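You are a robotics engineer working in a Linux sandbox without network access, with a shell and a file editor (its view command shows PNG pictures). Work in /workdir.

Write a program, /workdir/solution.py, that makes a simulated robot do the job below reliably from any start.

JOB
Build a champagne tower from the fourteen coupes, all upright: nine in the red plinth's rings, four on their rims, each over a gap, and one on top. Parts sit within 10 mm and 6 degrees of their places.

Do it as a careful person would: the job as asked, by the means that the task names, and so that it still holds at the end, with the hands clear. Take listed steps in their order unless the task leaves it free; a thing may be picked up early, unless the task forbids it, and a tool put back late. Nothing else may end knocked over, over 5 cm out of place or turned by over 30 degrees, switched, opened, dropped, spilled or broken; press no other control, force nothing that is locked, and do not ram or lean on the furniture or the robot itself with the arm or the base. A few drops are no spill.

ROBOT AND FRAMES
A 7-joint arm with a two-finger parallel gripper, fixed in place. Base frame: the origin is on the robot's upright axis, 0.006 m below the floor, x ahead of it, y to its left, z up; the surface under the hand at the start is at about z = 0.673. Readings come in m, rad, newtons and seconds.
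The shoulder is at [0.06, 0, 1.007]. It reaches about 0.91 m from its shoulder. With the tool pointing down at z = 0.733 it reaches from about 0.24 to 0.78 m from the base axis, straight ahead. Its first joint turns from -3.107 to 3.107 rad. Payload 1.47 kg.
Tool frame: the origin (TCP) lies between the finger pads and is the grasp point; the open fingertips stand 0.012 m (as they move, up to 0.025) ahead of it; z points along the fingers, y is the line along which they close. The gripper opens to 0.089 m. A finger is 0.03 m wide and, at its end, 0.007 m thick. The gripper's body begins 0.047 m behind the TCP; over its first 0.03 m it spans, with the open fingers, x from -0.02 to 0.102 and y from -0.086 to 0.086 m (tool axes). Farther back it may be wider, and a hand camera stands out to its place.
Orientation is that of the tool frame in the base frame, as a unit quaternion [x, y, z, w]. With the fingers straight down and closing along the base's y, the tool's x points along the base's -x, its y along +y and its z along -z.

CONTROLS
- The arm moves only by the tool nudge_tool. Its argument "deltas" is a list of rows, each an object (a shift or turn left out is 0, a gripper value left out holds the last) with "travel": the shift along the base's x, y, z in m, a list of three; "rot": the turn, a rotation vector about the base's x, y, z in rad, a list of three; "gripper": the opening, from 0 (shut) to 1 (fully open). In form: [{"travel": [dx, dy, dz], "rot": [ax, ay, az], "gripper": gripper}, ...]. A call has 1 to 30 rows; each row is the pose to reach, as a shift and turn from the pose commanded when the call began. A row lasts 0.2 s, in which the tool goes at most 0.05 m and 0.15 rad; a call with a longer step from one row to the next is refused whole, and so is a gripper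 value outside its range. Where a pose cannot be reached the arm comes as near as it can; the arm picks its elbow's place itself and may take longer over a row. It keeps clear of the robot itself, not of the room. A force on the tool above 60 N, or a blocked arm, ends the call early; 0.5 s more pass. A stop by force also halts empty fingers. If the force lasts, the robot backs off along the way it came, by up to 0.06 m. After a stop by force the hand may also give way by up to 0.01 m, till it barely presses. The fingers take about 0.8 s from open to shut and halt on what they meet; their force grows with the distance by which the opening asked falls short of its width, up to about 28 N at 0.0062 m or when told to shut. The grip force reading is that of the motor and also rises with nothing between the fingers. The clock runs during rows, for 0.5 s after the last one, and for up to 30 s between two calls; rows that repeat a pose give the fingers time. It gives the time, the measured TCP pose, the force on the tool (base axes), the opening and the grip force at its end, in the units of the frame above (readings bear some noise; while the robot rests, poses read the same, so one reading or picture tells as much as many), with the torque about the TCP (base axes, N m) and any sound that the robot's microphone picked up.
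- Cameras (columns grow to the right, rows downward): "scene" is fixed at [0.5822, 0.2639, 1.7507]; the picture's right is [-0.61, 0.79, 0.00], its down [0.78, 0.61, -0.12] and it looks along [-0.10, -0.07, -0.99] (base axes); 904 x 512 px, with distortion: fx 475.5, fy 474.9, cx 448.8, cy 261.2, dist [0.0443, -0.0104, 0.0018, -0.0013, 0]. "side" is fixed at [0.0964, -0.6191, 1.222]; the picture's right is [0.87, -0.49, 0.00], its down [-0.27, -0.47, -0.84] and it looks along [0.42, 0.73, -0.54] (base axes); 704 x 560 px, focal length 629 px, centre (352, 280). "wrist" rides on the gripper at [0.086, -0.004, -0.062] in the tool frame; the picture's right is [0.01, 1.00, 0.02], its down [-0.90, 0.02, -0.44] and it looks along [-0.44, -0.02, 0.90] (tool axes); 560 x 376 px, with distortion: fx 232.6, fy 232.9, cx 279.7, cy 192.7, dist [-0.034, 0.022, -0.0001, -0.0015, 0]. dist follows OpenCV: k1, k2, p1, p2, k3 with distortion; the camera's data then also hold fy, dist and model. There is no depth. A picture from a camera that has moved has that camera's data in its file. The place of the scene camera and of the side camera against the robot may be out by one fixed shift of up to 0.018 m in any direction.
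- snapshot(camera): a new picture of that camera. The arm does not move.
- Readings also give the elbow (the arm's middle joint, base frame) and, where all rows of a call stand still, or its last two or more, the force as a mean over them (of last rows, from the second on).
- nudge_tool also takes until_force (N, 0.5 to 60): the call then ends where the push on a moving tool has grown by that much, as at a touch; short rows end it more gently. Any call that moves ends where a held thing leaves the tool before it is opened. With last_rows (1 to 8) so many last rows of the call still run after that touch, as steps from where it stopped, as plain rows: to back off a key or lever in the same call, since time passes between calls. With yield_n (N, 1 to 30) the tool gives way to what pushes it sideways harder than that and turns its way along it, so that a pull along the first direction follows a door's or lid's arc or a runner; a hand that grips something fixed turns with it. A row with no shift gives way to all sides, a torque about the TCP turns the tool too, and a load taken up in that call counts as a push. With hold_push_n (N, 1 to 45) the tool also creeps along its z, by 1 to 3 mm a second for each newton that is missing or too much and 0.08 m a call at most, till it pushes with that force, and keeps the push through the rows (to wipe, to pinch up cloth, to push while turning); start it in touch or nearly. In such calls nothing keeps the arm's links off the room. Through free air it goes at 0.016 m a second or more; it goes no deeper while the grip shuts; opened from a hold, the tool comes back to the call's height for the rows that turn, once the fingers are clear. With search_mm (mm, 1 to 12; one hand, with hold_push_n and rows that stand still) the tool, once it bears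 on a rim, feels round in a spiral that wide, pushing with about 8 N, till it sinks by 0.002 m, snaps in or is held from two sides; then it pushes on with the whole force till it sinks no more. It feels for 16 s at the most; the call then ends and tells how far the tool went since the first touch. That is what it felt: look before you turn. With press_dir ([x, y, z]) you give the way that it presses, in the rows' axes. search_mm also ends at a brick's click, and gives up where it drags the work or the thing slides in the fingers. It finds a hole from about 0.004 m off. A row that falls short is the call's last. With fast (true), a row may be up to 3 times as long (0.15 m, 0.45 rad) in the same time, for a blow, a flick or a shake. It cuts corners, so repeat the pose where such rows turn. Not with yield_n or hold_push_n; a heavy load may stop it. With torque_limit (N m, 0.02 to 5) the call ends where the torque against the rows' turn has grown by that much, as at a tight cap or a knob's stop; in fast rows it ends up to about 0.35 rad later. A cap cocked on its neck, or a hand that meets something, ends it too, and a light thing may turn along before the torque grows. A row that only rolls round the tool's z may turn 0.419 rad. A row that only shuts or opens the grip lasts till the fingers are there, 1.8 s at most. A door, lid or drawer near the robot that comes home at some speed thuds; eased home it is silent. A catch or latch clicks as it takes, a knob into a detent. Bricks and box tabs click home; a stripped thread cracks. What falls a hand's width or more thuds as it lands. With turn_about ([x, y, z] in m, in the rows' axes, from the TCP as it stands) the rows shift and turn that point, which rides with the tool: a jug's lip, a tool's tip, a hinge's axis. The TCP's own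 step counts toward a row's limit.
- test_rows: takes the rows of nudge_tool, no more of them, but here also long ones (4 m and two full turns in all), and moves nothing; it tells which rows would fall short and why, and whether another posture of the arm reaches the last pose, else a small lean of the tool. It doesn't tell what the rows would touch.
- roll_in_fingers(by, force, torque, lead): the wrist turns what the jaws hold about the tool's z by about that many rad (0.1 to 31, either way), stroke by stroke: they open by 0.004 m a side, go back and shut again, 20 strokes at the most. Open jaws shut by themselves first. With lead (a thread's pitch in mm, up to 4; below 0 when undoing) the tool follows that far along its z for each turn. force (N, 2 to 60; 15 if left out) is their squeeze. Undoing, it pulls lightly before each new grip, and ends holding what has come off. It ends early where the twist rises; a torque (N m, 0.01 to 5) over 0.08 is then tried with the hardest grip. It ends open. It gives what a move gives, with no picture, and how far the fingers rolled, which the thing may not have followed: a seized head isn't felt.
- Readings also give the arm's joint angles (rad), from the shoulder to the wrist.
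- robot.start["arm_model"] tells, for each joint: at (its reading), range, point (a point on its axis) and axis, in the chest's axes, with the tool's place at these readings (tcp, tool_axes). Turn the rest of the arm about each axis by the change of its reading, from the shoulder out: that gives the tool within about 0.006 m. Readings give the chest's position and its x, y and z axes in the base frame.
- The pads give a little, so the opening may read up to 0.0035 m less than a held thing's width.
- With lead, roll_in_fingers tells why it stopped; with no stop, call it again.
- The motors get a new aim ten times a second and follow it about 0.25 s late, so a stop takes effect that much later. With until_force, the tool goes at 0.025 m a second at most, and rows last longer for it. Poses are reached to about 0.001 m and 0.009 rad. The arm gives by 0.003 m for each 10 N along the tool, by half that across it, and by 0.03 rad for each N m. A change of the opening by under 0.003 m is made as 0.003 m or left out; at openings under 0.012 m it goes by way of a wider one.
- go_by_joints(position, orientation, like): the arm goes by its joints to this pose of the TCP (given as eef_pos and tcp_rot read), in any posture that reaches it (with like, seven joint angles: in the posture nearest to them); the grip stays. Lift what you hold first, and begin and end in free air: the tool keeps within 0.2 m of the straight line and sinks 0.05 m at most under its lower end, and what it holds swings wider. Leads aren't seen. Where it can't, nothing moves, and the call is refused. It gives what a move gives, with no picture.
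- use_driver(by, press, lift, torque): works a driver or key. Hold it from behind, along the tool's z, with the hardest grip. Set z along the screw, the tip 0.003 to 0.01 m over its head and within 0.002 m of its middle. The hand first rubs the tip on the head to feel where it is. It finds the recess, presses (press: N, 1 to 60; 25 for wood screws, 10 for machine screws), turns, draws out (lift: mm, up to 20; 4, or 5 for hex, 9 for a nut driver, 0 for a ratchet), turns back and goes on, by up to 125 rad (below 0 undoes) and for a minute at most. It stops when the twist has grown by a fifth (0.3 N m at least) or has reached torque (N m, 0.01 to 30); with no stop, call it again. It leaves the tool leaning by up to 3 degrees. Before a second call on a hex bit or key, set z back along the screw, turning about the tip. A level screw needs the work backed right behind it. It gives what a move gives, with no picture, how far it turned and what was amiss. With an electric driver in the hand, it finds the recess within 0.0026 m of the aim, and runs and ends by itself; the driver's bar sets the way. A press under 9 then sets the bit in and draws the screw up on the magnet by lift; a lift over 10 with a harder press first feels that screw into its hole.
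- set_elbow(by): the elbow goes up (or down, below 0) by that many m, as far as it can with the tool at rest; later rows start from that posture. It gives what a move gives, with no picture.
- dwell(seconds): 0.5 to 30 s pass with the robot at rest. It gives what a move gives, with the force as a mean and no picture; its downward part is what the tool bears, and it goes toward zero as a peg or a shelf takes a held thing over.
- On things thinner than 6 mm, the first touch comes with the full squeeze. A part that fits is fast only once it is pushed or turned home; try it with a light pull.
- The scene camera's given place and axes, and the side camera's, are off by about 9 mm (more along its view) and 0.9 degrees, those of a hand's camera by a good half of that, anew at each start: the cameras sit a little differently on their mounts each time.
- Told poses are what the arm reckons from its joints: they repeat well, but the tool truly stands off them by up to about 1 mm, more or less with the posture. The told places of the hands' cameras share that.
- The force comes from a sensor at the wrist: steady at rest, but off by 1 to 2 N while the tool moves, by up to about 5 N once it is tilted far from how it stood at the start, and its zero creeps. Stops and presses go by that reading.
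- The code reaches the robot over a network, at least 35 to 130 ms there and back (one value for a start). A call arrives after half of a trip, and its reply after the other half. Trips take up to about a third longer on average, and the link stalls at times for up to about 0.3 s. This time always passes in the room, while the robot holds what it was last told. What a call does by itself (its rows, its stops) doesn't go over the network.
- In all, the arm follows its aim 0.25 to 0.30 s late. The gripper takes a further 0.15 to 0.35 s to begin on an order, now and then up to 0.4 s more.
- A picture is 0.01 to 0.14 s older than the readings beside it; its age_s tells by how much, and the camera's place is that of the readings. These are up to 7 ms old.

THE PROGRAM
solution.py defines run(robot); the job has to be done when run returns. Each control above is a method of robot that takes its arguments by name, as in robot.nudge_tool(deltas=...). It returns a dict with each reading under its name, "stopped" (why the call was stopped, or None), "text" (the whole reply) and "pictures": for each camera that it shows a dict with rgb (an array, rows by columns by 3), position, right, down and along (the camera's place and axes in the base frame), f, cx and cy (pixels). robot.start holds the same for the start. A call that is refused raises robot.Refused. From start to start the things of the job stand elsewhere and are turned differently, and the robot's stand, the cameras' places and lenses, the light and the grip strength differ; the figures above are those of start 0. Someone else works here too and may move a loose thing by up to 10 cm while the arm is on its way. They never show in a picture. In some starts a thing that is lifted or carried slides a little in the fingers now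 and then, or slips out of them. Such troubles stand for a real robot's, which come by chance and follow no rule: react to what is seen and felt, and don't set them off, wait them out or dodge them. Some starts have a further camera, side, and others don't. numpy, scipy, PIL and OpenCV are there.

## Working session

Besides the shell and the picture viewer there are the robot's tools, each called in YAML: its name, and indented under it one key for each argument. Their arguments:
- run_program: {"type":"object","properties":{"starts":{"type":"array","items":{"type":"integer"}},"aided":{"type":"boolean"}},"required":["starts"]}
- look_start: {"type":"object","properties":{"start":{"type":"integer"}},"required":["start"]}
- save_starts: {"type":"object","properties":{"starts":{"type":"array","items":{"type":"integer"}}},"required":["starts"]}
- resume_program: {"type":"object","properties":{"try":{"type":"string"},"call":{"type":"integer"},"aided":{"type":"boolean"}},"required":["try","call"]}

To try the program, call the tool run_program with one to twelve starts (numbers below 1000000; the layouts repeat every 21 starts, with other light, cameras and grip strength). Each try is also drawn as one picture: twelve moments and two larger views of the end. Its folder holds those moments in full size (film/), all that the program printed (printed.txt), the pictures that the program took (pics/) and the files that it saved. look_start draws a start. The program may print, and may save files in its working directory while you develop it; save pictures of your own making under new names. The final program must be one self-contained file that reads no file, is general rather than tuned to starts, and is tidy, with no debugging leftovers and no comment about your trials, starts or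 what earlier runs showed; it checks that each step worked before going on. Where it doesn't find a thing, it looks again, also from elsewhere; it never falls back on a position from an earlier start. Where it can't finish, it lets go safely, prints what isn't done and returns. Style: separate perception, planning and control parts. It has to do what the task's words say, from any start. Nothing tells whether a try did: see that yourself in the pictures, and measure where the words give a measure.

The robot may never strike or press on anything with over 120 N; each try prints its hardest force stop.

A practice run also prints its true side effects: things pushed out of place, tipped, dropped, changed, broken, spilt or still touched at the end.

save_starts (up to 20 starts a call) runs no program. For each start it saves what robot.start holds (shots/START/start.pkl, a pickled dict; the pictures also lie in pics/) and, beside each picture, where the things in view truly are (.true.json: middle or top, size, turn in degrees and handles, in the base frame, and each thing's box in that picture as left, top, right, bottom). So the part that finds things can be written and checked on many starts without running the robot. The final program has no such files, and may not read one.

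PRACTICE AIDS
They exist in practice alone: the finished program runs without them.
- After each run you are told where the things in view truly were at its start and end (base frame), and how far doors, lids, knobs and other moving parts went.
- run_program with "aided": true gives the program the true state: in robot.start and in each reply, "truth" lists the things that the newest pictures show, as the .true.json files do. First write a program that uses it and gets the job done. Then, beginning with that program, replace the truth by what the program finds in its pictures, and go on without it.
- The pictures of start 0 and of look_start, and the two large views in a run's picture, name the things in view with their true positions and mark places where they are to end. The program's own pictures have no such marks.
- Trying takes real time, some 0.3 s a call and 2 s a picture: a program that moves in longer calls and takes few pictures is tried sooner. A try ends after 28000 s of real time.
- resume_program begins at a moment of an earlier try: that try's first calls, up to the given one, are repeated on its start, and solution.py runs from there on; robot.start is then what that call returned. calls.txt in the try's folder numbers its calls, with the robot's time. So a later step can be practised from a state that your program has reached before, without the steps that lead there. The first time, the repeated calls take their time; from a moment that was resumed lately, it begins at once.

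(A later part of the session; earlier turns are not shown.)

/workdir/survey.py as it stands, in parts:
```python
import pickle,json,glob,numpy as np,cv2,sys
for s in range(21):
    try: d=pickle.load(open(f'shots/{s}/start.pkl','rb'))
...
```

View /workdir/z.png

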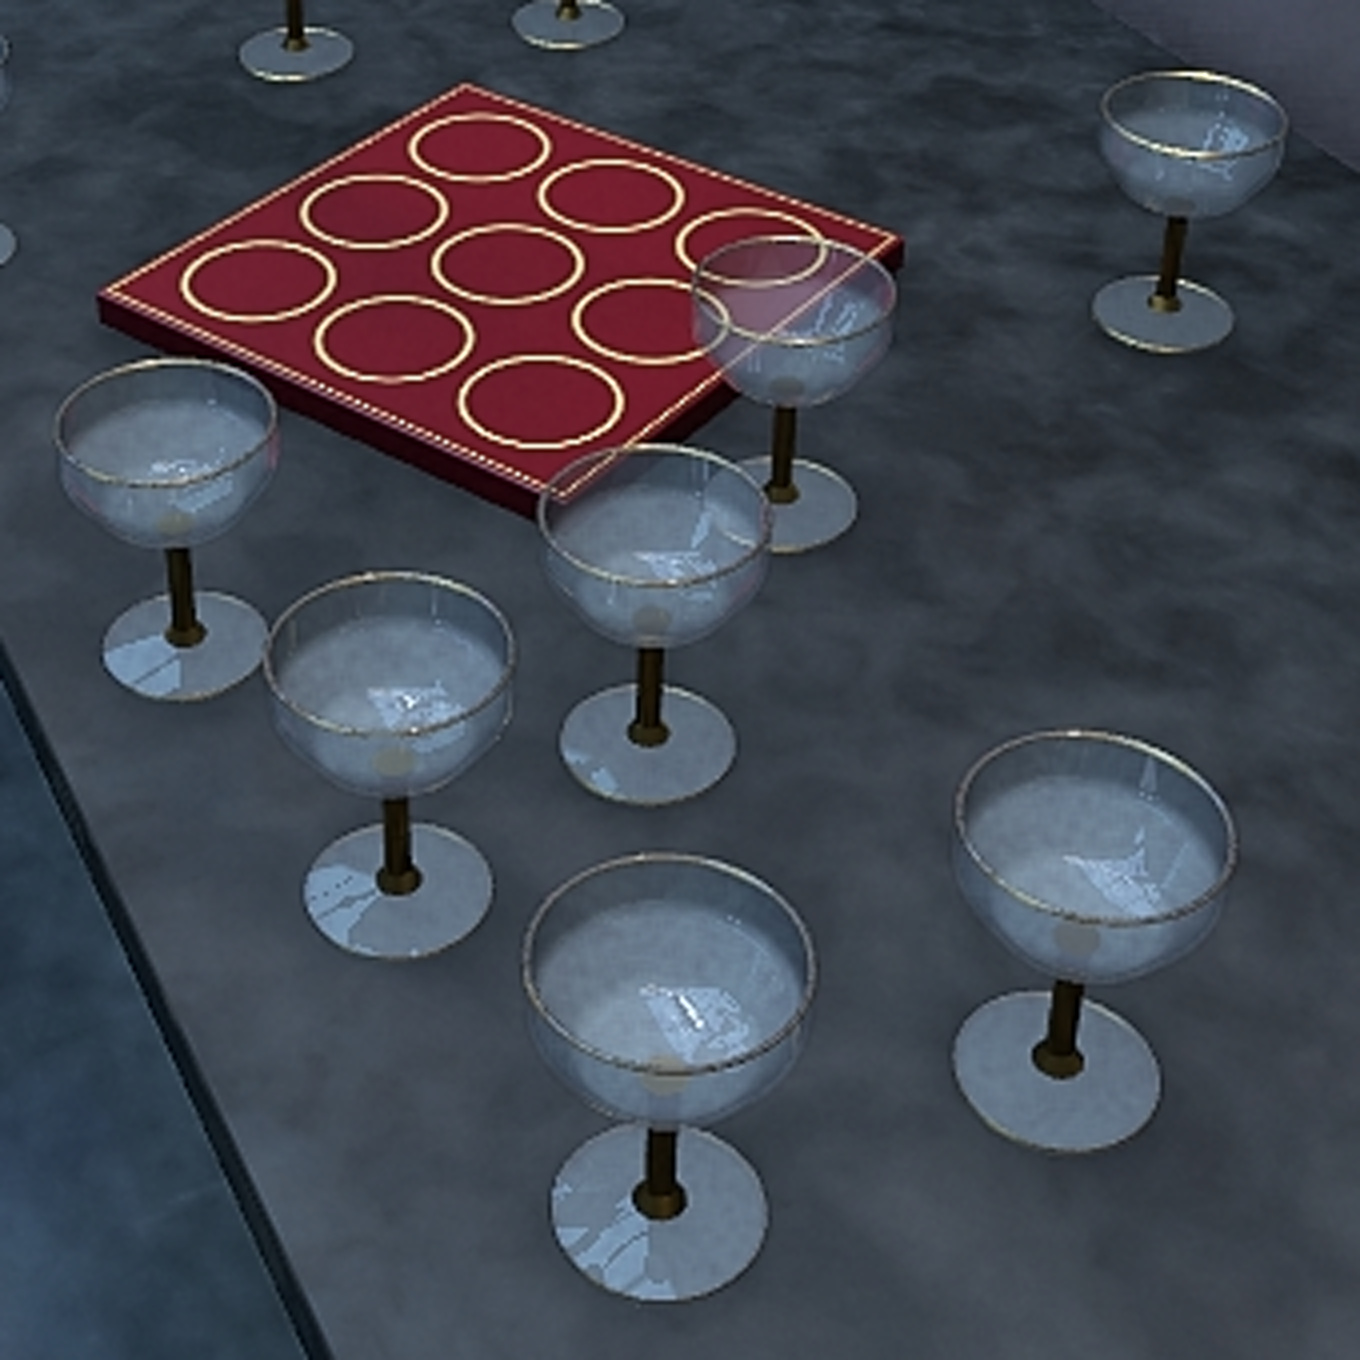

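View /workdir/m_side.png

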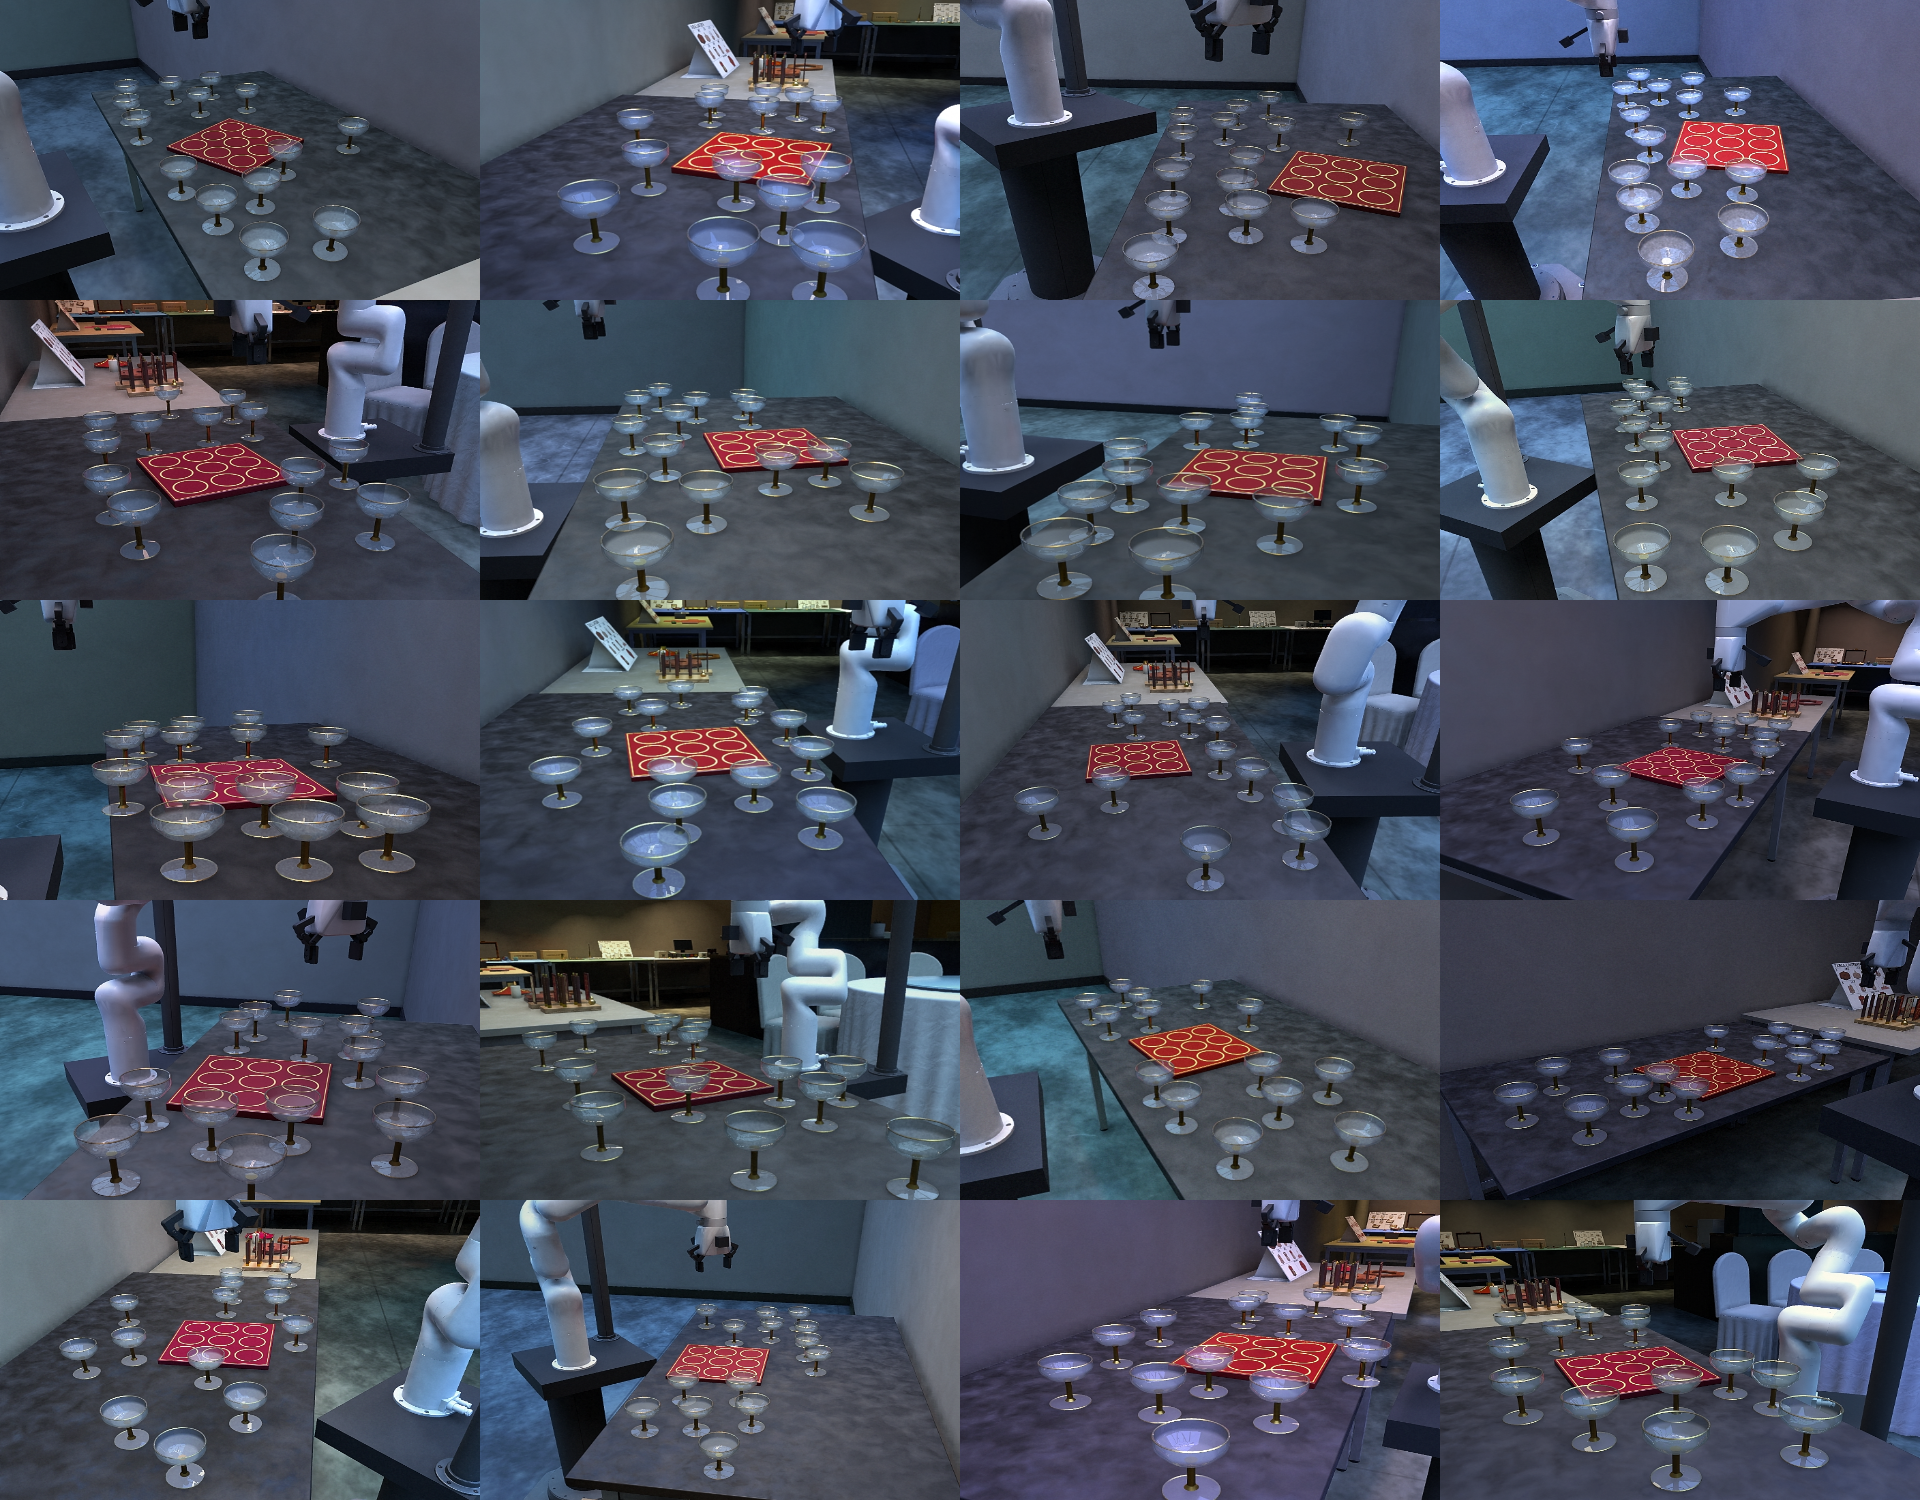

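save_starts:
  starts: [20,21,22,23,24,25,26,27,28,29,30,31,32,33,34,35,36,37,38,39]

```text
shots/20: start.pkl, pics/000_scene.true.json, pics/000_wrist.true.json, pics/000_side.true.json
shots/21: start.pkl, pics/000_scene.true.json, pics/000_wrist.true.json, pics/000_side.true.json
shots/22: start.pkl, pics/000_scene.true.json, pics/000_wrist.true.json, pics/000_side.true.json
shots/23: start.pkl, pics/000_scene.true.json, pics/000_wrist.true.json, pics/000_side.true.json
shots/24: start.pkl, pics/000_scene.true.json, pics/000_wrist.true.json, pics/000_side.true.json
shots/25: start.pkl, pics/000_scene.true.json, pics/000_wrist.true.json, pics/000_side.true.json
shots/26: start.pkl, pics/000_scene.true.json, pics/000_wrist.true.json, pics/000_side.true.json
shots/27: start.pkl, pics/000_scene.true.json, pics/000_wrist.true.json, pics/000_side.true.json
shots/28: start.pkl, pics/000_scene.true.json, pics/000_wrist.true.json, pics/000_side.true.json
shots/29: start.pkl, pics/000_scene.true.json, pics/000_wrist.true.json, pics/000_side.true.json
shots/30: start.pkl, pics/000_scene.true.json, pics/000_wrist.true.json, pics/000_side.true.json
shots/31: start.pkl, pics/000_scene.true.json, pics/000_wrist.true.json, pics/000_side.true.json
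shots/32: start.pkl, pics/000_scene.true.json, pics/000_wrist.true.json, pics/000_side.true.json
shots/33: start.pkl, pics/000_scene.true.json, pics/000_wrist.true.json, pics/000_side.true.json
shots/34: start.pkl, pics/000_scene.true.json, pics/000_wrist.true.json, pics/000_side.true.json
shots/35: start.pkl, pics/000_scene.true.json, pics/000_wrist.true.json, pics/000_side.true.json
shots/36: start.pkl, pics/000_scene.true.json, pics/000_wrist.true.json, pics/000_side.true.json
shots/37: start.pkl, pics/000_scene.true.json, pics/000_wrist.true.json, pics/000_side.true.json
shots/38: start.pkl, pics/000_scene.true.json, pics/000_wrist.true.json, pics/000_side.true.json
shots/39: start.pkl, pics/000_scene.true.json, pics/000_wrist.true.json, pics/000_side.true.json
```

```bash
cd /workdir; sed -i 's/range(21)/range(20,40)/' survey.py; python3 survey.py | grep -v '^    '; python3 -c "
import cv2,numpy as np
a=cv2.imread('shots/8/pics/000_side.png')[260:560,180:660]
cv2.imwrite('z.png',cv2.resize(a,None,fx=3,fy=3,interpolation=cv2.INTER_CUBIC))
"
```

```text
20 14 [0.077, 0.075, 0.091] [0.67, 0.761] pl [0.451, 0.15, 0.678] [0.261, 0.261, 0.015] 0.0 mind 0.099 r 0.30-0.77 dpl 0.067 x 0.325 0.697 y -0.259 0.674 []
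21 14 [0.071, 0.069, 0.095] [0.673, 0.768] pl [0.541, 0.144, 0.681] [0.24, 0.24, 0.016] -68.0 mind 0.101 r 0.27-0.80 dpl 0.051 x 0.333 0.765 y -0.291 0.567 []
22 14 [0.083, 0.081, 0.113] [0.865, 0.978] pl [0.373, 0.244, 0.874] [0.281, 0.281, 0.019] 124.0 mind 0.103 r 0.31-0.72 dpl 0.059 x -0.066 0.77 y -0.084 0.673 []
23 14 [0.068, 0.067, 0.087] [0.612, 0.7] pl [0.529, 0.39, 0.62] [0.232, 0.232, 0.015] 114.0 mind 0.092 r 0.29-0.70 dpl 0.052 x 0.103 0.636 y -0.093 0.637 []
24 14 [0.086, 0.084, 0.097] [0.691, 0.789] pl [0.659, 0.19, 0.699] [0.291, 0.291, 0.016] 79.0 mind 0.105 r 0.35-0.84 dpl 0.057 x 0.356 0.722 y -0.32 0.72 []
25 14 [0.073, 0.071, 0.109] [0.775, 0.883] pl [0.473, 0.257, 0.784] [0.247, 0.247, 0.018] -79.0 mind 0.107 r 0.27-0.83 dpl 0.061 x 0.241 0.68 y -0.219 0.713 []
26 14 [0.085, 0.083, 0.107] [0.823, 0.93] pl [0.609, 0.253, 0.832] [0.288, 0.288, 0.018] 98.0 mind 0.115 r 0.29-0.79 dpl 0.062 x 0.254 0.728 y -0.332 0.724 []
27 14 [0.08, 0.078, 0.094] [0.703, 0.797] pl [0.507, 0.171, 0.71] [0.271, 0.271, 0.016] -87.0 mind 0.116 r 0.24-0.75 dpl 0.056 x 0.287 0.704 y -0.315 0.681 []
28 14 [0.081, 0.079, 0.104] [0.815, 0.919] pl [0.474, 0.386, 0.824] [0.276, 0.276, 0.017] -143.0 mind 0.098 r 0.34-0.75 dpl 0.073 x 0.018 0.719 y -0.19 0.744 []
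29 14 [0.081, 0.079, 0.092] [0.793, 0.885] pl [0.454, 0.294, 0.8] [0.273, 0.273, 0.015] 1.0 mind 0.102 r 0.27-0.88 dpl 0.057 x 0.259 0.678 y -0.072 0.703 []
30 14 [0.086, 0.084, 0.091] [0.759, 0.851] pl [0.502, 0.137, 0.767] [0.29, 0.29, 0.015] -86.0 mind 0.099 r 0.23-0.83 dpl 0.060 x 0.268 0.758 y -0.307 0.633 []
31 14 [0.068, 0.066, 0.094] [0.734, 0.828] pl [0.535, 0.001, 0.742] [0.23, 0.23, 0.016] -170.0 mind 0.095 r 0.30-0.69 dpl 0.062 x 0.238 0.649 y -0.427 0.476 []
32 14 [0.078, 0.076, 0.102] [0.76, 0.862] pl [0.514, 0.233, 0.768] [0.263, 0.263, 0.017] -93.0 mind 0.111 r 0.30-0.84 dpl 0.053 x 0.291 0.733 y -0.199 0.699 []
33 14 [0.082, 0.08, 0.115] [0.829, 0.944] pl [0.4, 0.165, 0.839] [0.278, 0.278, 0.019] 50.0 mind 0.107 r 0.26-0.72 dpl 0.055 x 0.014 0.75 y -0.17 0.615 []
34 14 [0.078, 0.076, 0.11] [0.787, 0.897] pl [0.463, 0.15, 0.796] [0.264, 0.264, 0.018] -90.0 mind 0.110 r 0.29-0.80 dpl 0.055 x 0.252 0.727 y -0.307 0.717 []
35 14 [0.071, 0.069, 0.097] [0.714, 0.812] pl [0.522, 0.263, 0.722] [0.241, 0.241, 0.016] -77.0 mind 0.104 r 0.32-0.85 dpl 0.064 x 0.312 0.711 y -0.24 0.689 []
36 14 [0.078, 0.076, 0.091] [0.639, 0.73] pl [0.571, 0.158, 0.647] [0.262, 0.262, 0.015] -82.0 mind 0.091 r 0.36-0.79 dpl 0.049 x 0.388 0.743 y -0.298 0.621 []
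37 14 [0.071, 0.069, 0.09] [0.791, 0.882] pl [0.491, 0.184, 0.799] [0.241, 0.241, 0.015] -48.0 mind 0.093 r 0.31-0.76 dpl 0.055 x 0.161 0.787 y -0.283 0.535 []
38 14 [0.075, 0.073, 0.089] [0.764, 0.852] pl [0.348, 0.322, 0.771] [0.252, 0.252, 0.015] 46.0 mind 0.106 r 0.45-0.74 dpl 0.058 x 0.027 0.791 y -0.031 0.722 []
39 14 [0.088, 0.085, 0.099] [0.745, 0.843] pl [0.463, 0.01, 0.753] [0.296, 0.296, 0.016] -84.0 mind 0.102 r 0.18-0.71 dpl 0.059 x 0.236 0.722 y -0.516 0.549 []
```

View /workdir/z.png

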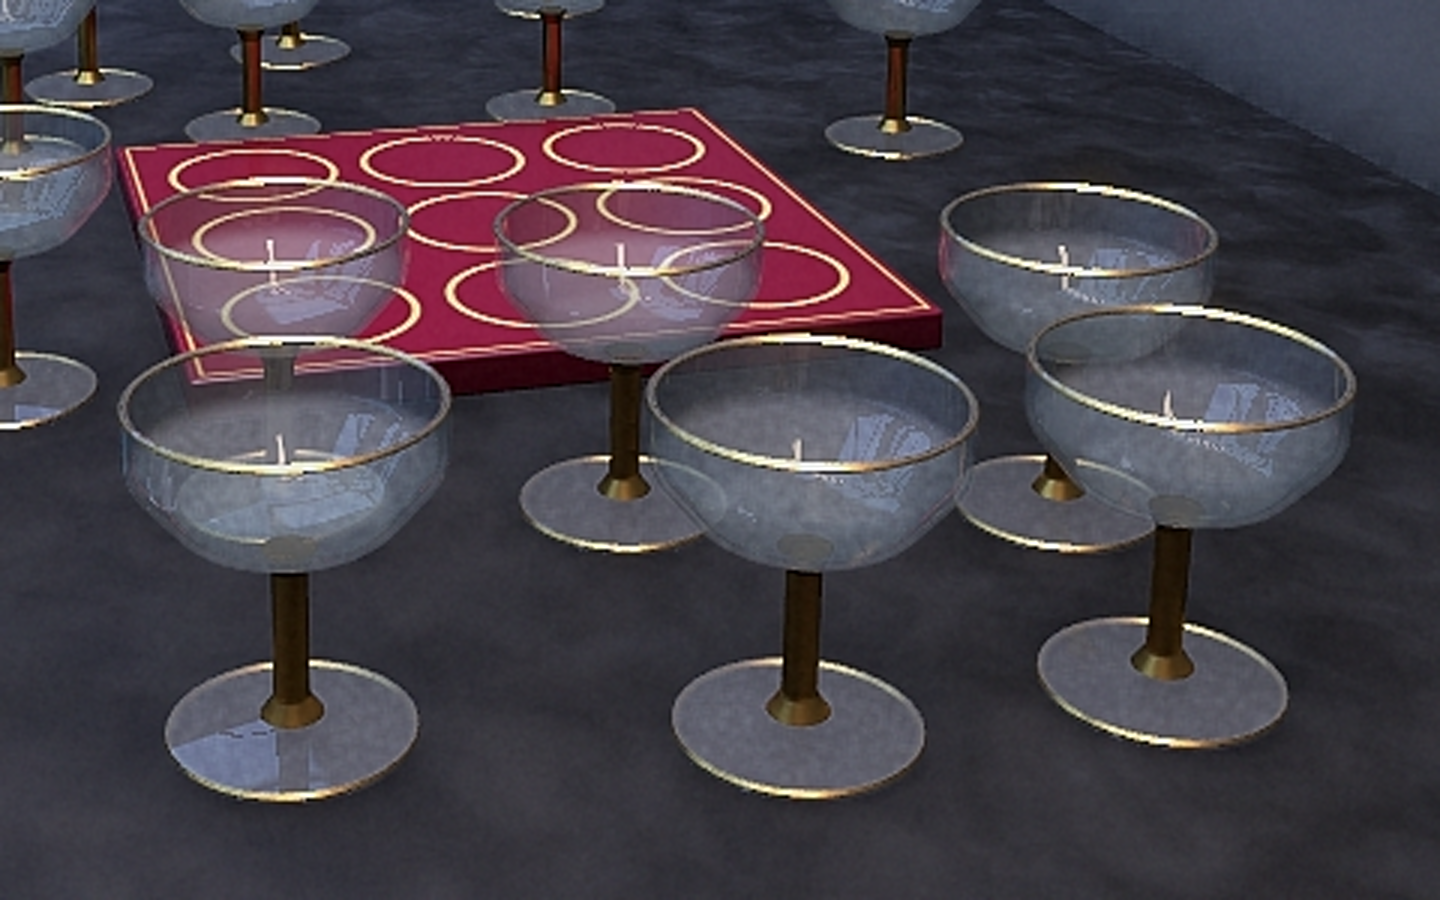

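```bash
cd /workdir; cat > dev.py <<'E'
import pickle,json,glob,numpy as np,cv2
def load(s):
    d=pickle.load(open(f'shots/{s}/start.pkl','rb'))
    th={}
    for f in glob.glob(f'shots/{s}/pics/*.true.json'):
        for t in json.load(open(f))['things']:
            th[(t['name'],tuple(t['centre']))]=t
    c=[t for t in th.values() if 'coupe' in t['name']]
    p=[t for t in th.values() if 'plinth' in t['name']][0]
    return d,c,p
def proj(cam,P):
    R=np.array([cam['right'],cam['down'],cam['along']])
    q=(np.asarray(P)-cam['position'])@R.T
    x,y=q[...,0]/q[...,2],q[...,1]/q[...,2]
    k1,k2,p1,p2,k3=cam.get('dist',np.zeros(5))
    r=x*x+y*y;g=1+k1*r+k2*r*r+k3*r**3
    return np.stack([cam['f']*(x*g+2*p1*x*y+p2*(r+2*x*x))+cam['cx'],cam.get('fy',cam['f'])*(y*g+p1*(r+2*y*y)+2*p2*x*y)+cam['cy']],-1)
E
python3 - <<'E'
from dev import *
out=[]
for s,cn in [(4,'wrist'),(13,'wrist'),(15,'scene'),(11,'wrist')]:
    d,c,p=load(s);cam=d['pictures'][cn]
    a=np.radians(p['yaw']);S=p['size'][0]
    g=np.linspace(-.6,.6,721)*S
    U,V=np.meshgrid(g,g)
    P=np.stack([p['centre'][0]+U*np.cos(a)-V*np.sin(a),p['centre'][1]+U*np.sin(a)+V*np.cos(a),U*0+p['foot_top_z'][1]],-1)
    m=proj(cam,P).astype(np.float32)
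    im=cv2.remap(cam['rgb'][...,::-1],m[...,0],m[...,1],cv2.INTER_CUBIC)
    cv2.rectangle(im,(60,60),(660,660),(0,255,0),1)
    out.append(im)
cv2.imwrite('z.png',np.vstack([np.hstack(out[:2]),np.hstack(out[2:])]))
E
```

```text
(no output)
```

View /workdir/z.png

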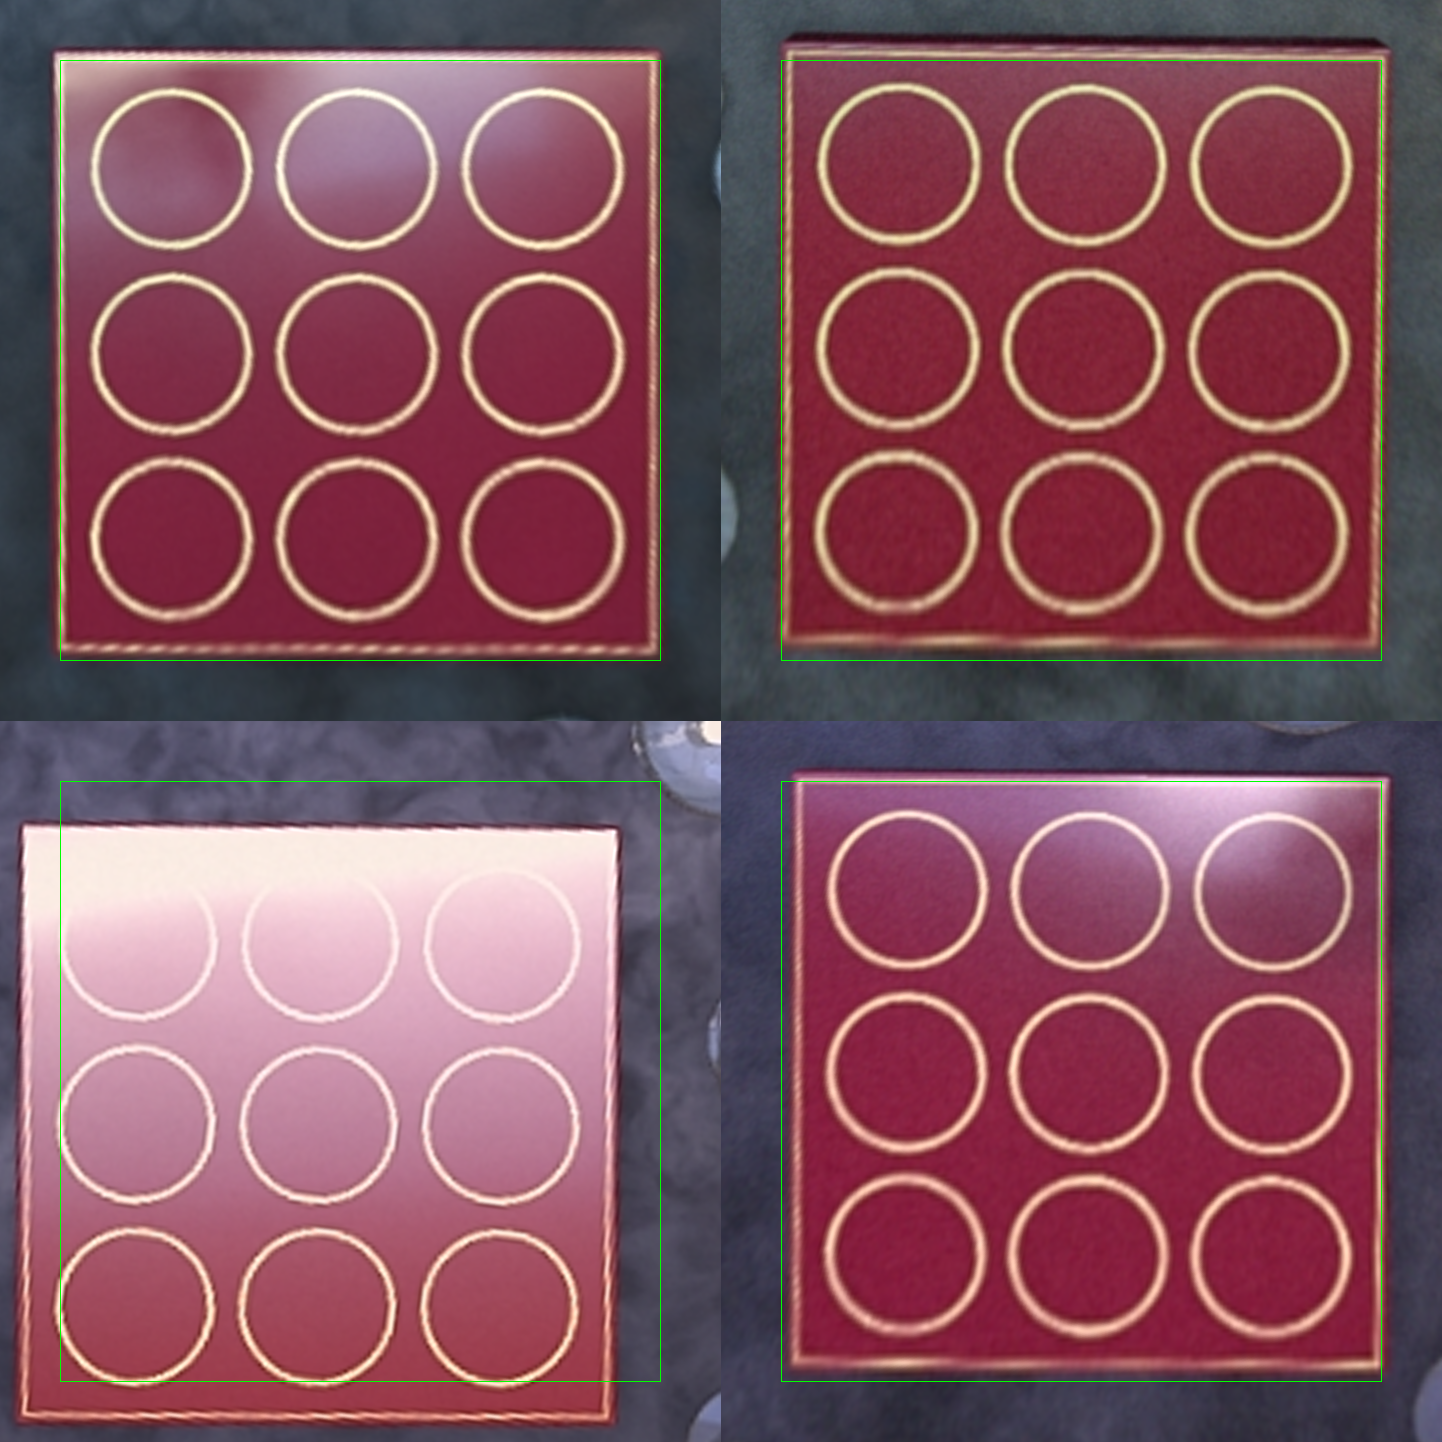

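```bash
cd /workdir; mkdir -p exp; cat > exp/base.py <<'E'
import pickle, time
import numpy as np, cv2
from scipy.spatial.transform import Rotation as Rot
LOG=[]
def tool_rot(az,tilt=0.0,roll=0.0):
    x=np.array([np.cos(az),np.sin(az),0]);z=np.array([0,0,-1.]);y=np.cross(z,x)
    return np.column_stack([x,y,z])@Rot.from_rotvec([0,tilt,0]).as_matrix()@Rot.from_rotvec([roll,0,0]).as_matrix()
class Arm:
    def __init__(s,robot): s.robot=robot; s.r=robot.start
    @property
    def p(s): return np.array(s.r['eef_pos'])
    @property
    def R(s): return Rot.from_quat(s.r['tcp_rot']).as_matrix()
    def move(s,p=None,R=None,grip=None,step=0.045,hold=1,tag='',**kw):
        d=np.zeros(3) if p is None else np.array(p)-s.p
        w=np.zeros(3) if R is None else Rot.from_matrix(R@s.R.T).as_rotvec()
        n=max(1,int(np.ceil(max(np.linalg.norm(d)/step,np.linalg.norm(w)/0.14))))
        rows=[{'travel':list(d*min(1,(i+1)/n)),'rot':list(w*min(1,(i+1)/n))} for i in range(n+hold)]
        if grip is not None:
            for r in rows: r['gripper']=grip/0.089
        t=time.time()
        s.r=s.robot.nudge_tool(deltas=rows,**kw)
        r=s.r
        print(tag,'t %.1f real %.1f'%(r['time'],time.time()-t),r['eef_pos'],'err',None if p is None else np.round((s.p-p)*1000,1),r['tcp_rot'],'F',r['ft_force'],r['moment'],'op',r['opening'],r['grip_force'],r['stopped'],list(r['pictures']))
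        return r
    def snap(s,tag,cam='wrist'):
        t=time.time()
        r=s.robot.snapshot(camera=cam); r=dict(r); r['tag']=tag; LOG.append(r)
        return r
def save(): pickle.dump(LOG,open('log.pkl','wb'))
E
cat exp/base.py - > solution.py <<'E'
def run(robot):
    a=Arm(robot)
    tr=robot.start['truth']; print(type(tr)); 
    th=tr['things'] if isinstance(tr,dict) else tr
    print(th[:2])
    pl=[t for t in th if 'plinth' in t['name']][0]
    cs=[t for t in th if 'coupe' in t['name']]
    c=min(cs,key=lambda t:np.hypot(t['centre'][0]-0.55,t['centre'][1]+0.03))
    R=c['size'][1]/2; top=c['foot_top_z'][1]; xy=np.array(c['centre'][:2])
    def near(r):
        t=r['truth']; t=t['things'] if isinstance(t,dict) else t
        print('   truth',[(k['centre'],k['yaw'],k['tilt'],k['foot_top_z']) for k in t if 'coupe' in k['name'] and np.linalg.norm(np.array(k['centre'][:2])-a.p[:2])<0.06])
    T=tool_rot(np.pi/2)
    g=np.r_[xy-T[:2,1]*(R-0.002),top]
    a.move(g+[0,0,0.08],T,grip=0.024,tag='hover'); print(a.r['text'])
    r=a.snap('hover'); print(r['text']); print(r.keys()); near(r)
    a.snap('hover','side')
    a.move(g+[0,0,0.035],T,tag='pre')
    a.move(g+[0,0,0.011],T,tag='down',until_force=3,step=0.005)
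    near(a.snap('down'));a.snap('down','side')
    a.move(grip=0,tag='close',hold=2); print(a.r['text'])
    near(a.snap('closed'))
    a.move(g+[0,0,0.04],T,tag='lift',step=0.01,hold=3); print(a.r['text'])
    near(a.snap('lift'));a.snap('lift','side')
    a.move(g+[0,0,0.15],T,tag='lift')
    q=np.r_[np.array(pl['centre'][:2])-T[:2,1]*(R-0.002),top+pl['size'][2]]
    a.move(q+[0,0,0.13],T,tag='carry')
    a.move(q+[0,0,0.02],T,tag='lower',hold=3)
    near(a.snap('lower'))
    a.move(q+[0,0,0.005],T,tag='set',until_force=2,step=0.0015); print(a.r['text'])
    near(a.snap('set'))
    a.move(grip=0.02,tag='open',hold=2)
    near(a.snap('open'))
    a.move(q+[0,0,0.1],T,tag='up')
    near(a.snap('up'))
    e=np.r_[np.array(pl['centre'][:2])+[-0.08,0],pl['foot_top_z'][1]]
    a.move(e+[0,0,0.2],tool_rot(np.pi*0.9),grip=0,tag='touch')
    for op in [0,0.024]:
        a.move(e+[0,0,0.2],None,grip=op,tag='touch')
    save()
E
```

```text
(no output)
```

run_program:
  starts: [0]
  aided: true

```text
start 0: the program ran to its end; ended at 28 s after 25 calls; force stops 0; side effects: none; picture: runs/003_start0/film.png
truly, at the start (base frame, m): red plinth middle [0.541, 0.144, 0.681], turned -68.0 degrees; champagne coupe middle [0.367, 0.434, 0.721], turned 71.0 degrees; champagne coupe middle [0.333, -0.001, 0.721], turned 6.0 degrees; champagne coupe middle [0.663, 0.522, 0.721], turned 85.0 degrees; champagne coupe middle [0.348, -0.276, 0.721], turned 10.0 degrees; champagne coupe middle [0.562, 0.392, 0.721], turned 117.0 degrees; champagne coupe middle [0.554, -0.035, 0.721], turned -92.0 degrees; champagne coupe middle [0.411, 0.567, 0.721], turned -172.0 degrees; champagne coupe middle [0.343, -0.139, 0.721], turned -160.0 degrees; champagne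 coupe middle [0.351, 0.294, 0.721], turned 108.0 degrees; champagne coupe middle [0.442, -0.121, 0.721], turned 21.0 degrees; champagne coupe middle [0.696, 0.356, 0.721], turned 76.0 degrees; champagne coupe middle [0.765, -0.005, 0.721], turned 167.0 degrees; champagne coupe middle [0.537, 0.538, 0.721], turned 163.0 degrees; champagne coupe middle [0.468, -0.291, 0.721], turned -67.0 degrees
truly, at the end (base frame, m): red plinth middle [0.541, 0.144, 0.681], turned -68.0 degrees; champagne coupe middle [0.367, 0.434, 0.721], turned 71.0 degrees; champagne coupe middle [0.333, -0.001, 0.721], turned 6.0 degrees; champagne coupe middle [0.663, 0.522, 0.721], turned 85.0 degrees; champagne coupe middle [0.348, -0.276, 0.721], turned 10.0 degrees; champagne coupe middle [0.562, 0.392, 0.721], turned 117.0 degrees; champagne coupe middle [0.535, 0.144, 0.736], turned -93.0 degrees; champagne coupe middle [0.411, 0.567, 0.721], turned -172.0 degrees; champagne coupe middle [0.343, -0.139, 0.721], turned -160.0 degrees; champagne coupe middle [0.351, 0.294, 0.721], turned 108.0 degrees; champagne coupe middle [0.442, -0.121, 0.721], turned 21.0 degrees; champagne coupe middle [0.696, 0.356, 0.721], turned 76.0 degrees; champagne coupe middle [0.765, -0.005, 0.721], turned 167.0 degrees; champagne coupe middle [0.537, 0.538, 0.721], turned 163.0 degrees; champagne coupe middle [0.468, -0.291, 0.721], turned -67.0 degrees
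ion: [0.0001, 0.0, 1.007]
chest axes: [[1.0, 0.0, 0.0], [0.0, 1.0, 0.0], [0.0, 0.0, 1.0]]
   truth [([0.55, -0.036, 0.746], -93.0, 3, [0.697, 0.796])]
lift t 12.4 real 1.2 [0.5219, -0.0347, 0.9188] err [0.4 0.3 0.8] [0.705, 0.71, -0.002, -0.002] F [0.1, 0.3, -1.8] [-0.03, 0.05, 0.0] op 0.0067 27.7 None []
carry t 14.9 real 2.0 [0.509, 0.1425, 0.9142] err [ 0.5 -1.5  0.2] [0.707, 0.707, 0.001, -0.001] F [0.0, 0.5, -1.6] [-0.06, 0.03, 0.0] op 0.0067 27.7 None []
lower t 17.6 real 1.8 [0.508, 0.146, 0.8034] err [-0.5  2.  -0.6] [0.707, 0.707, 0.0, 0.001] F [-0.1, 0.1, -1.4] [0.0, 0.01, 0.0] op 0.0067 27.3 None []
   truth [([0.537, 0.146, 0.743], -93.0, 3, [0.694, 0.793])]
set t 19.6 real 1.3 [0.5085, 0.1446, 0.7977] err [-0.   0.6  8.7] [0.707, 0.707, 0.001, 0.002] F [-0.6, -0.3, -0.1] [0.03, -0.12, -0.01] op 0.0067 27.5 stopped in row 6: the force on the tool changed by as much as was asked; the commanded pose now lies on the row's line, as far along as the tool got []
time: 19.6
eef_pos: [0.5085, 0.1446, 0.7977]
tcp_rot: [0.707, 0.707, 0.001, 0.002]
ft_force: [-0.6, -0.3, -0.1]
moment: [0.03, -0.12, -0.01]
opening: 0.0067
grip_force: 27.5
joint angles: [0.4, 0.276, -0.087, 2.236, 0.037, 0.63, -1.285]
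elbow: [0.181, 0.046, 1.275]
joints allow a turn about the tool's z of: [5.061, -1.92]
chest position: [0.0001, 0.0, 1.007]
chest axes: [[1.0, 0.0, 0.0], [0.0, 1.0, 0.0], [0.0, 0.0, 1.0]]
stopped in row 6: the force on the tool changed by as much as was asked; the commanded pose now lies on the row's line, as far along as the tool got
   truth [([0.538, 0.144, 0.738], -93.0, 3, [0.688, 0.787])]
open t 21.4 real 0.9 [0.5085, 0.1446, 0.7977] err None [0.707, 0.707, 0.001, 0.002] F [-0.5, -0.1, -0.2] [0.03, -0.08, 0.0] op 0.0199 0.0 None []
   truth [([0.535, 0.144, 0.736], -93.0, 0, [0.689, 0.784])]
up t 22.8 real 0.5 [0.5082, 0.1441, 0.8843] err [-0.3  0.1  0.3] [0.707, 0.707, -0.002, 0.001] F [0.0, 0.0, -0.8] [0.01, -0.01, 0.0] op 0.0199 0.1 None []
   truth [([0.535, 0.144, 0.736], -93.0, 0, [0.689, 0.784])]
touch t 25.6 real 1.1 [0.4609, 0.1441, 0.8884] err [-0.1  0.1 -0.6] [0.159, 0.987, -0.002, 0.0] F [-0.4, 0.5, -0.4] [-0.07, -0.06, 0.0] op 0.0 21.8 None []
touch t 26.7 real 0.5 [0.4612, 0.144, 0.8894] err [0.2 0.  0.4] [0.16, 0.987, -0.002, 0.0] F [-0.4, 0.0, -0.2] [0.02, -0.06, 0.0] op 0.0 21.7 None []
touch t 28.4 real 0.7 [0.4611, 0.144, 0.8894] err [0.1 0.  0.4] [0.156, 0.988, -0.002, 0.0] F [0.0, -0.2, -0.4] [0.04, 0.0, -0.01] op 0.0239 0.0 None []
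```

```bash
cd /workdir; ls runs/003_start0 runs/003_start0/pics; grep -v '^chest\|^elbow\|^time\|^eef\|^tcp_rot\|^ft_f\|^moment\|^opening\|^grip_f' runs/003_start0/printed.txt | head -40 | cut -c1-420; head -5 runs/003_start0/calls.txt | cut -c1-200
python3 -c "
import pickle,cv2,numpy as np
L=pickle.load(open('runs/003_start0/log.pkl','rb'))
ims=[r['pictures']['wrist']['rgb'][...,::-1] for r in L if 'wrist' in r['pictures']]
cv2.imwrite('z.png',np.vstack([np.hstack(ims[:3]),np.hstack([ims[3],ims[4],ims[7]])]))
"
```

```text
runs/003_start0:
calls.txt
film
film.png
log.pkl
pics
printed.txt
solution.py

runs/003_start0/pics:
000_scene.json
000_scene.png
000_side.json
000_side.png
000_wrist.json
000_wrist.png
002_wrist.json
002_wrist.png
003_side.json
003_side.png
007_wrist.json
007_wrist.png
008_side.json
008_side.png
010_wrist.json
010_wrist.png
012_wrist.json
012_wrist.png
013_side.json
013_side.png
019_wrist.json
019_wrist.png
021_wrist.json
021_wrist.png
023_wrist.json
023_wrist.png
026_wrist.json
026_wrist.png
<class 'list'>
[{'name': 'red plinth', 'centre': [0.541, 0.144, 0.681], 'size': [0.24, 0.24, 0.016], 'yaw': -68.0, 'tilt': 0, 'foot_top_z': [0.673, 0.689]}, {'name': 'champagne coupe', 'centre': [0.367, 0.434, 0.721], 'size': [0.071, 0.069, 0.095], 'yaw': 71.0, 'tilt': 0, 'foot_top_z': [0.673, 0.768]}]
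hover t 3.2 real 1.3 [0.5215, -0.0348, 0.8474] err [-0.   0.2 -0.6] [0.708, 0.707, -0.001, -0.001] F [-0.4, 0.4, -0.3] [-0.06, -0.06, 0.0] op 0.0244 0.1 None []
joint angles: [0.178, 0.152, -0.257, 2.234, 0.056, 0.763, -1.684]
joints allow a turn about the tool's z of: [5.411, -1.396]
taken
dict_keys(['stopped', 'text', 'taken', 'truth', 'pictures', 'tag'])
   truth [([0.554, -0.035, 0.721], -92.0, 0, [0.673, 0.768])]
pre t 4.6 real 0.5 [0.5218, -0.0348, 0.8038] err [0.3 0.2 0.8] [0.707, 0.707, -0.001, -0.001] F [0.2, 0.7, -0.4] [-0.11, 0.01, 0.0] op 0.0244 0.0 None []
down t 6.5 real 0.8 [0.5207, -0.035, 0.779] err [-0.8  0.   0. ] [0.707, 0.707, -0.001, -0.001] F [0.1, -0.2, -0.2] [0.03, 0.02, 0.0] op 0.0244 0.0 None []
   truth [([0.554, -0.035, 0.721], -92.0, 0, [0.673, 0.768])]
close t 8.7 real 1.2 [0.5214, -0.0348, 0.7802] err None [0.707, 0.707, 0.004, 0.004] F [-0.4, 0.4, 2.3] [-0.07, -0.19, -0.01] op 0.0071 27.9 None []
mean force: [0.13, 0.3, 0.75]
joint angles: [0.15, 0.298, -0.222, 2.281, 0.122, 0.562, -1.735]
joints allow a turn about the tool's z of: [5.411, -1.396]
   truth [([0.552, -0.035, 0.721], -93.0, 1, [0.673, 0.769])]
lift t 10.7 real 1.4 [0.5211, -0.0353, 0.8062] err [-0.4 -0.3 -1.8] [0.708, 0.706, 0.0, 0.0] F [-0.2, 0.6, -1.4] [-0.08, 0.0, 0.0] op 0.0067 28.2 None []
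mean force: [-0.23, 0.3, -1.26]
joint angles: [0.157, 0.239, -0.234, 2.262, 0.091, 0.649, -1.712]
joints allow a turn about the tool's z of: [5.411, -1.396]
   truth [([0.55, -0.036, 0.746], -93.0, 3, [0.697, 0.796])]
lift t 12.4 real 1.2 [0.5219, -0.0347, 0.9188] err [0.4 0.3 0.8] [0.705, 0.71, -0.002, -0.002] F [0.1, 0.3, -1.8] [-0.03, 0.05, 0.0] op 0.0067 27.7 None []
carry t 14.9 real 2.0 [0.509, 0.1425, 0.9142] err [ 0.5 -1.5  0.2] [0.707, 0.707, 0.001, -0.001] F [0.0, 0.5, -1.6] [-0.06, 0.03, 0.0] op 0.0067 27.7 None []
lower t 17.6 real 1.8 [0.508, 0.146, 0.8034] err [-0.5  2.  -0.6] [0.707, 0.707, 0.0, 0.001] F [-0.1, 0.1, -1.4] [0.0, 0.01, 0.0] op 0.0067 27.3 None []
   truth [([0.537, 0.146, 0.743], -93.0, 3, [0.694, 0.793])]
set t 19.6 real 1.3 [0.5085, 0.1446, 0.7977] err [-0.   0.6  8.7] [0.707, 0.707, 0.001, 0.002] F [-0.6, -0.3, -0.1] [0.03, -0.12, -0.01] op 0.0067 27.5 stopped in row 6: the force on the tool changed by as much as was asked; the commanded pose now lies on the row's line, as far along as the tool got []
joint angles: [0.4, 0.276, -0.087, 2.236, 0.037, 0.63, -1.285]
joints allow a turn about the tool's z of: [5.061, -1.92]
stopped in row 6: the force on the tool changed by as much as was asked; the commanded pose now lies on the row's line, as far along as the tool got
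   truth [([0.538, 0.144, 0.738], -93.0, 3, [0.688, 0.787])]
open t 21.4 real 0.9 [0.5085, 0.1446, 0.7977] err None [0.707, 0.707, 0.001, 0.002] F [-0.5, -0.1, -0.2] [0.03, -0.08, 0.0] op 0.0199 0.0 None []
   truth [([0.535, 0.144, 0.736], -93.0, 0, [0.689, 0.784])]
up t 22.8 real 0.5 [0.5082, 0.1441, 0.8843] err [-0.3  0.1  0.3] [0.707, 0.707, -0.002, 0.001] F [0.0, 0.0, -0.8] [0.01, -0.01, 0.0] op 0.0199 0.1 None []
   truth [([0.535, 0.144, 0.736], -93.0, 0, [0.689, 0.784])]
touch t 25.6 real 1.1 [0.4609, 0.1441, 0.8884] err [-0.1  0.1 -0.6] [0.159, 0.987, -0.002, 0.0] F [-0.4, 0.5, -0.4] [-0.07, -0.06, 0.0] op 0.0 21.8 None []
touch t 26.7 real 0.5 [0.4612, 0.144, 0.8894] err [0.2 0.  0.4] [0.16, 0.987, -0.002, 0.0] F [-0.4, 0.0, -0.2] [0.02, -0.06, 0.0] op 0.0 21.7 None []
touch t 28.4 real 0.7 [0.4611, 0.144, 0.8894] err [0.1 0.  0.4] [0.156, 0.988, -0.002, 0.0] F [0.0, -0.2, -0.4] [0.04, 0.0, -0.01] op 0.0239 0.0 None []
1 3.2 s nudge_tool
2 3.4 s snapshot
3 3.5 s snapshot
4 4.6 s nudge_tool
5 6.5 s nudge_tool
```

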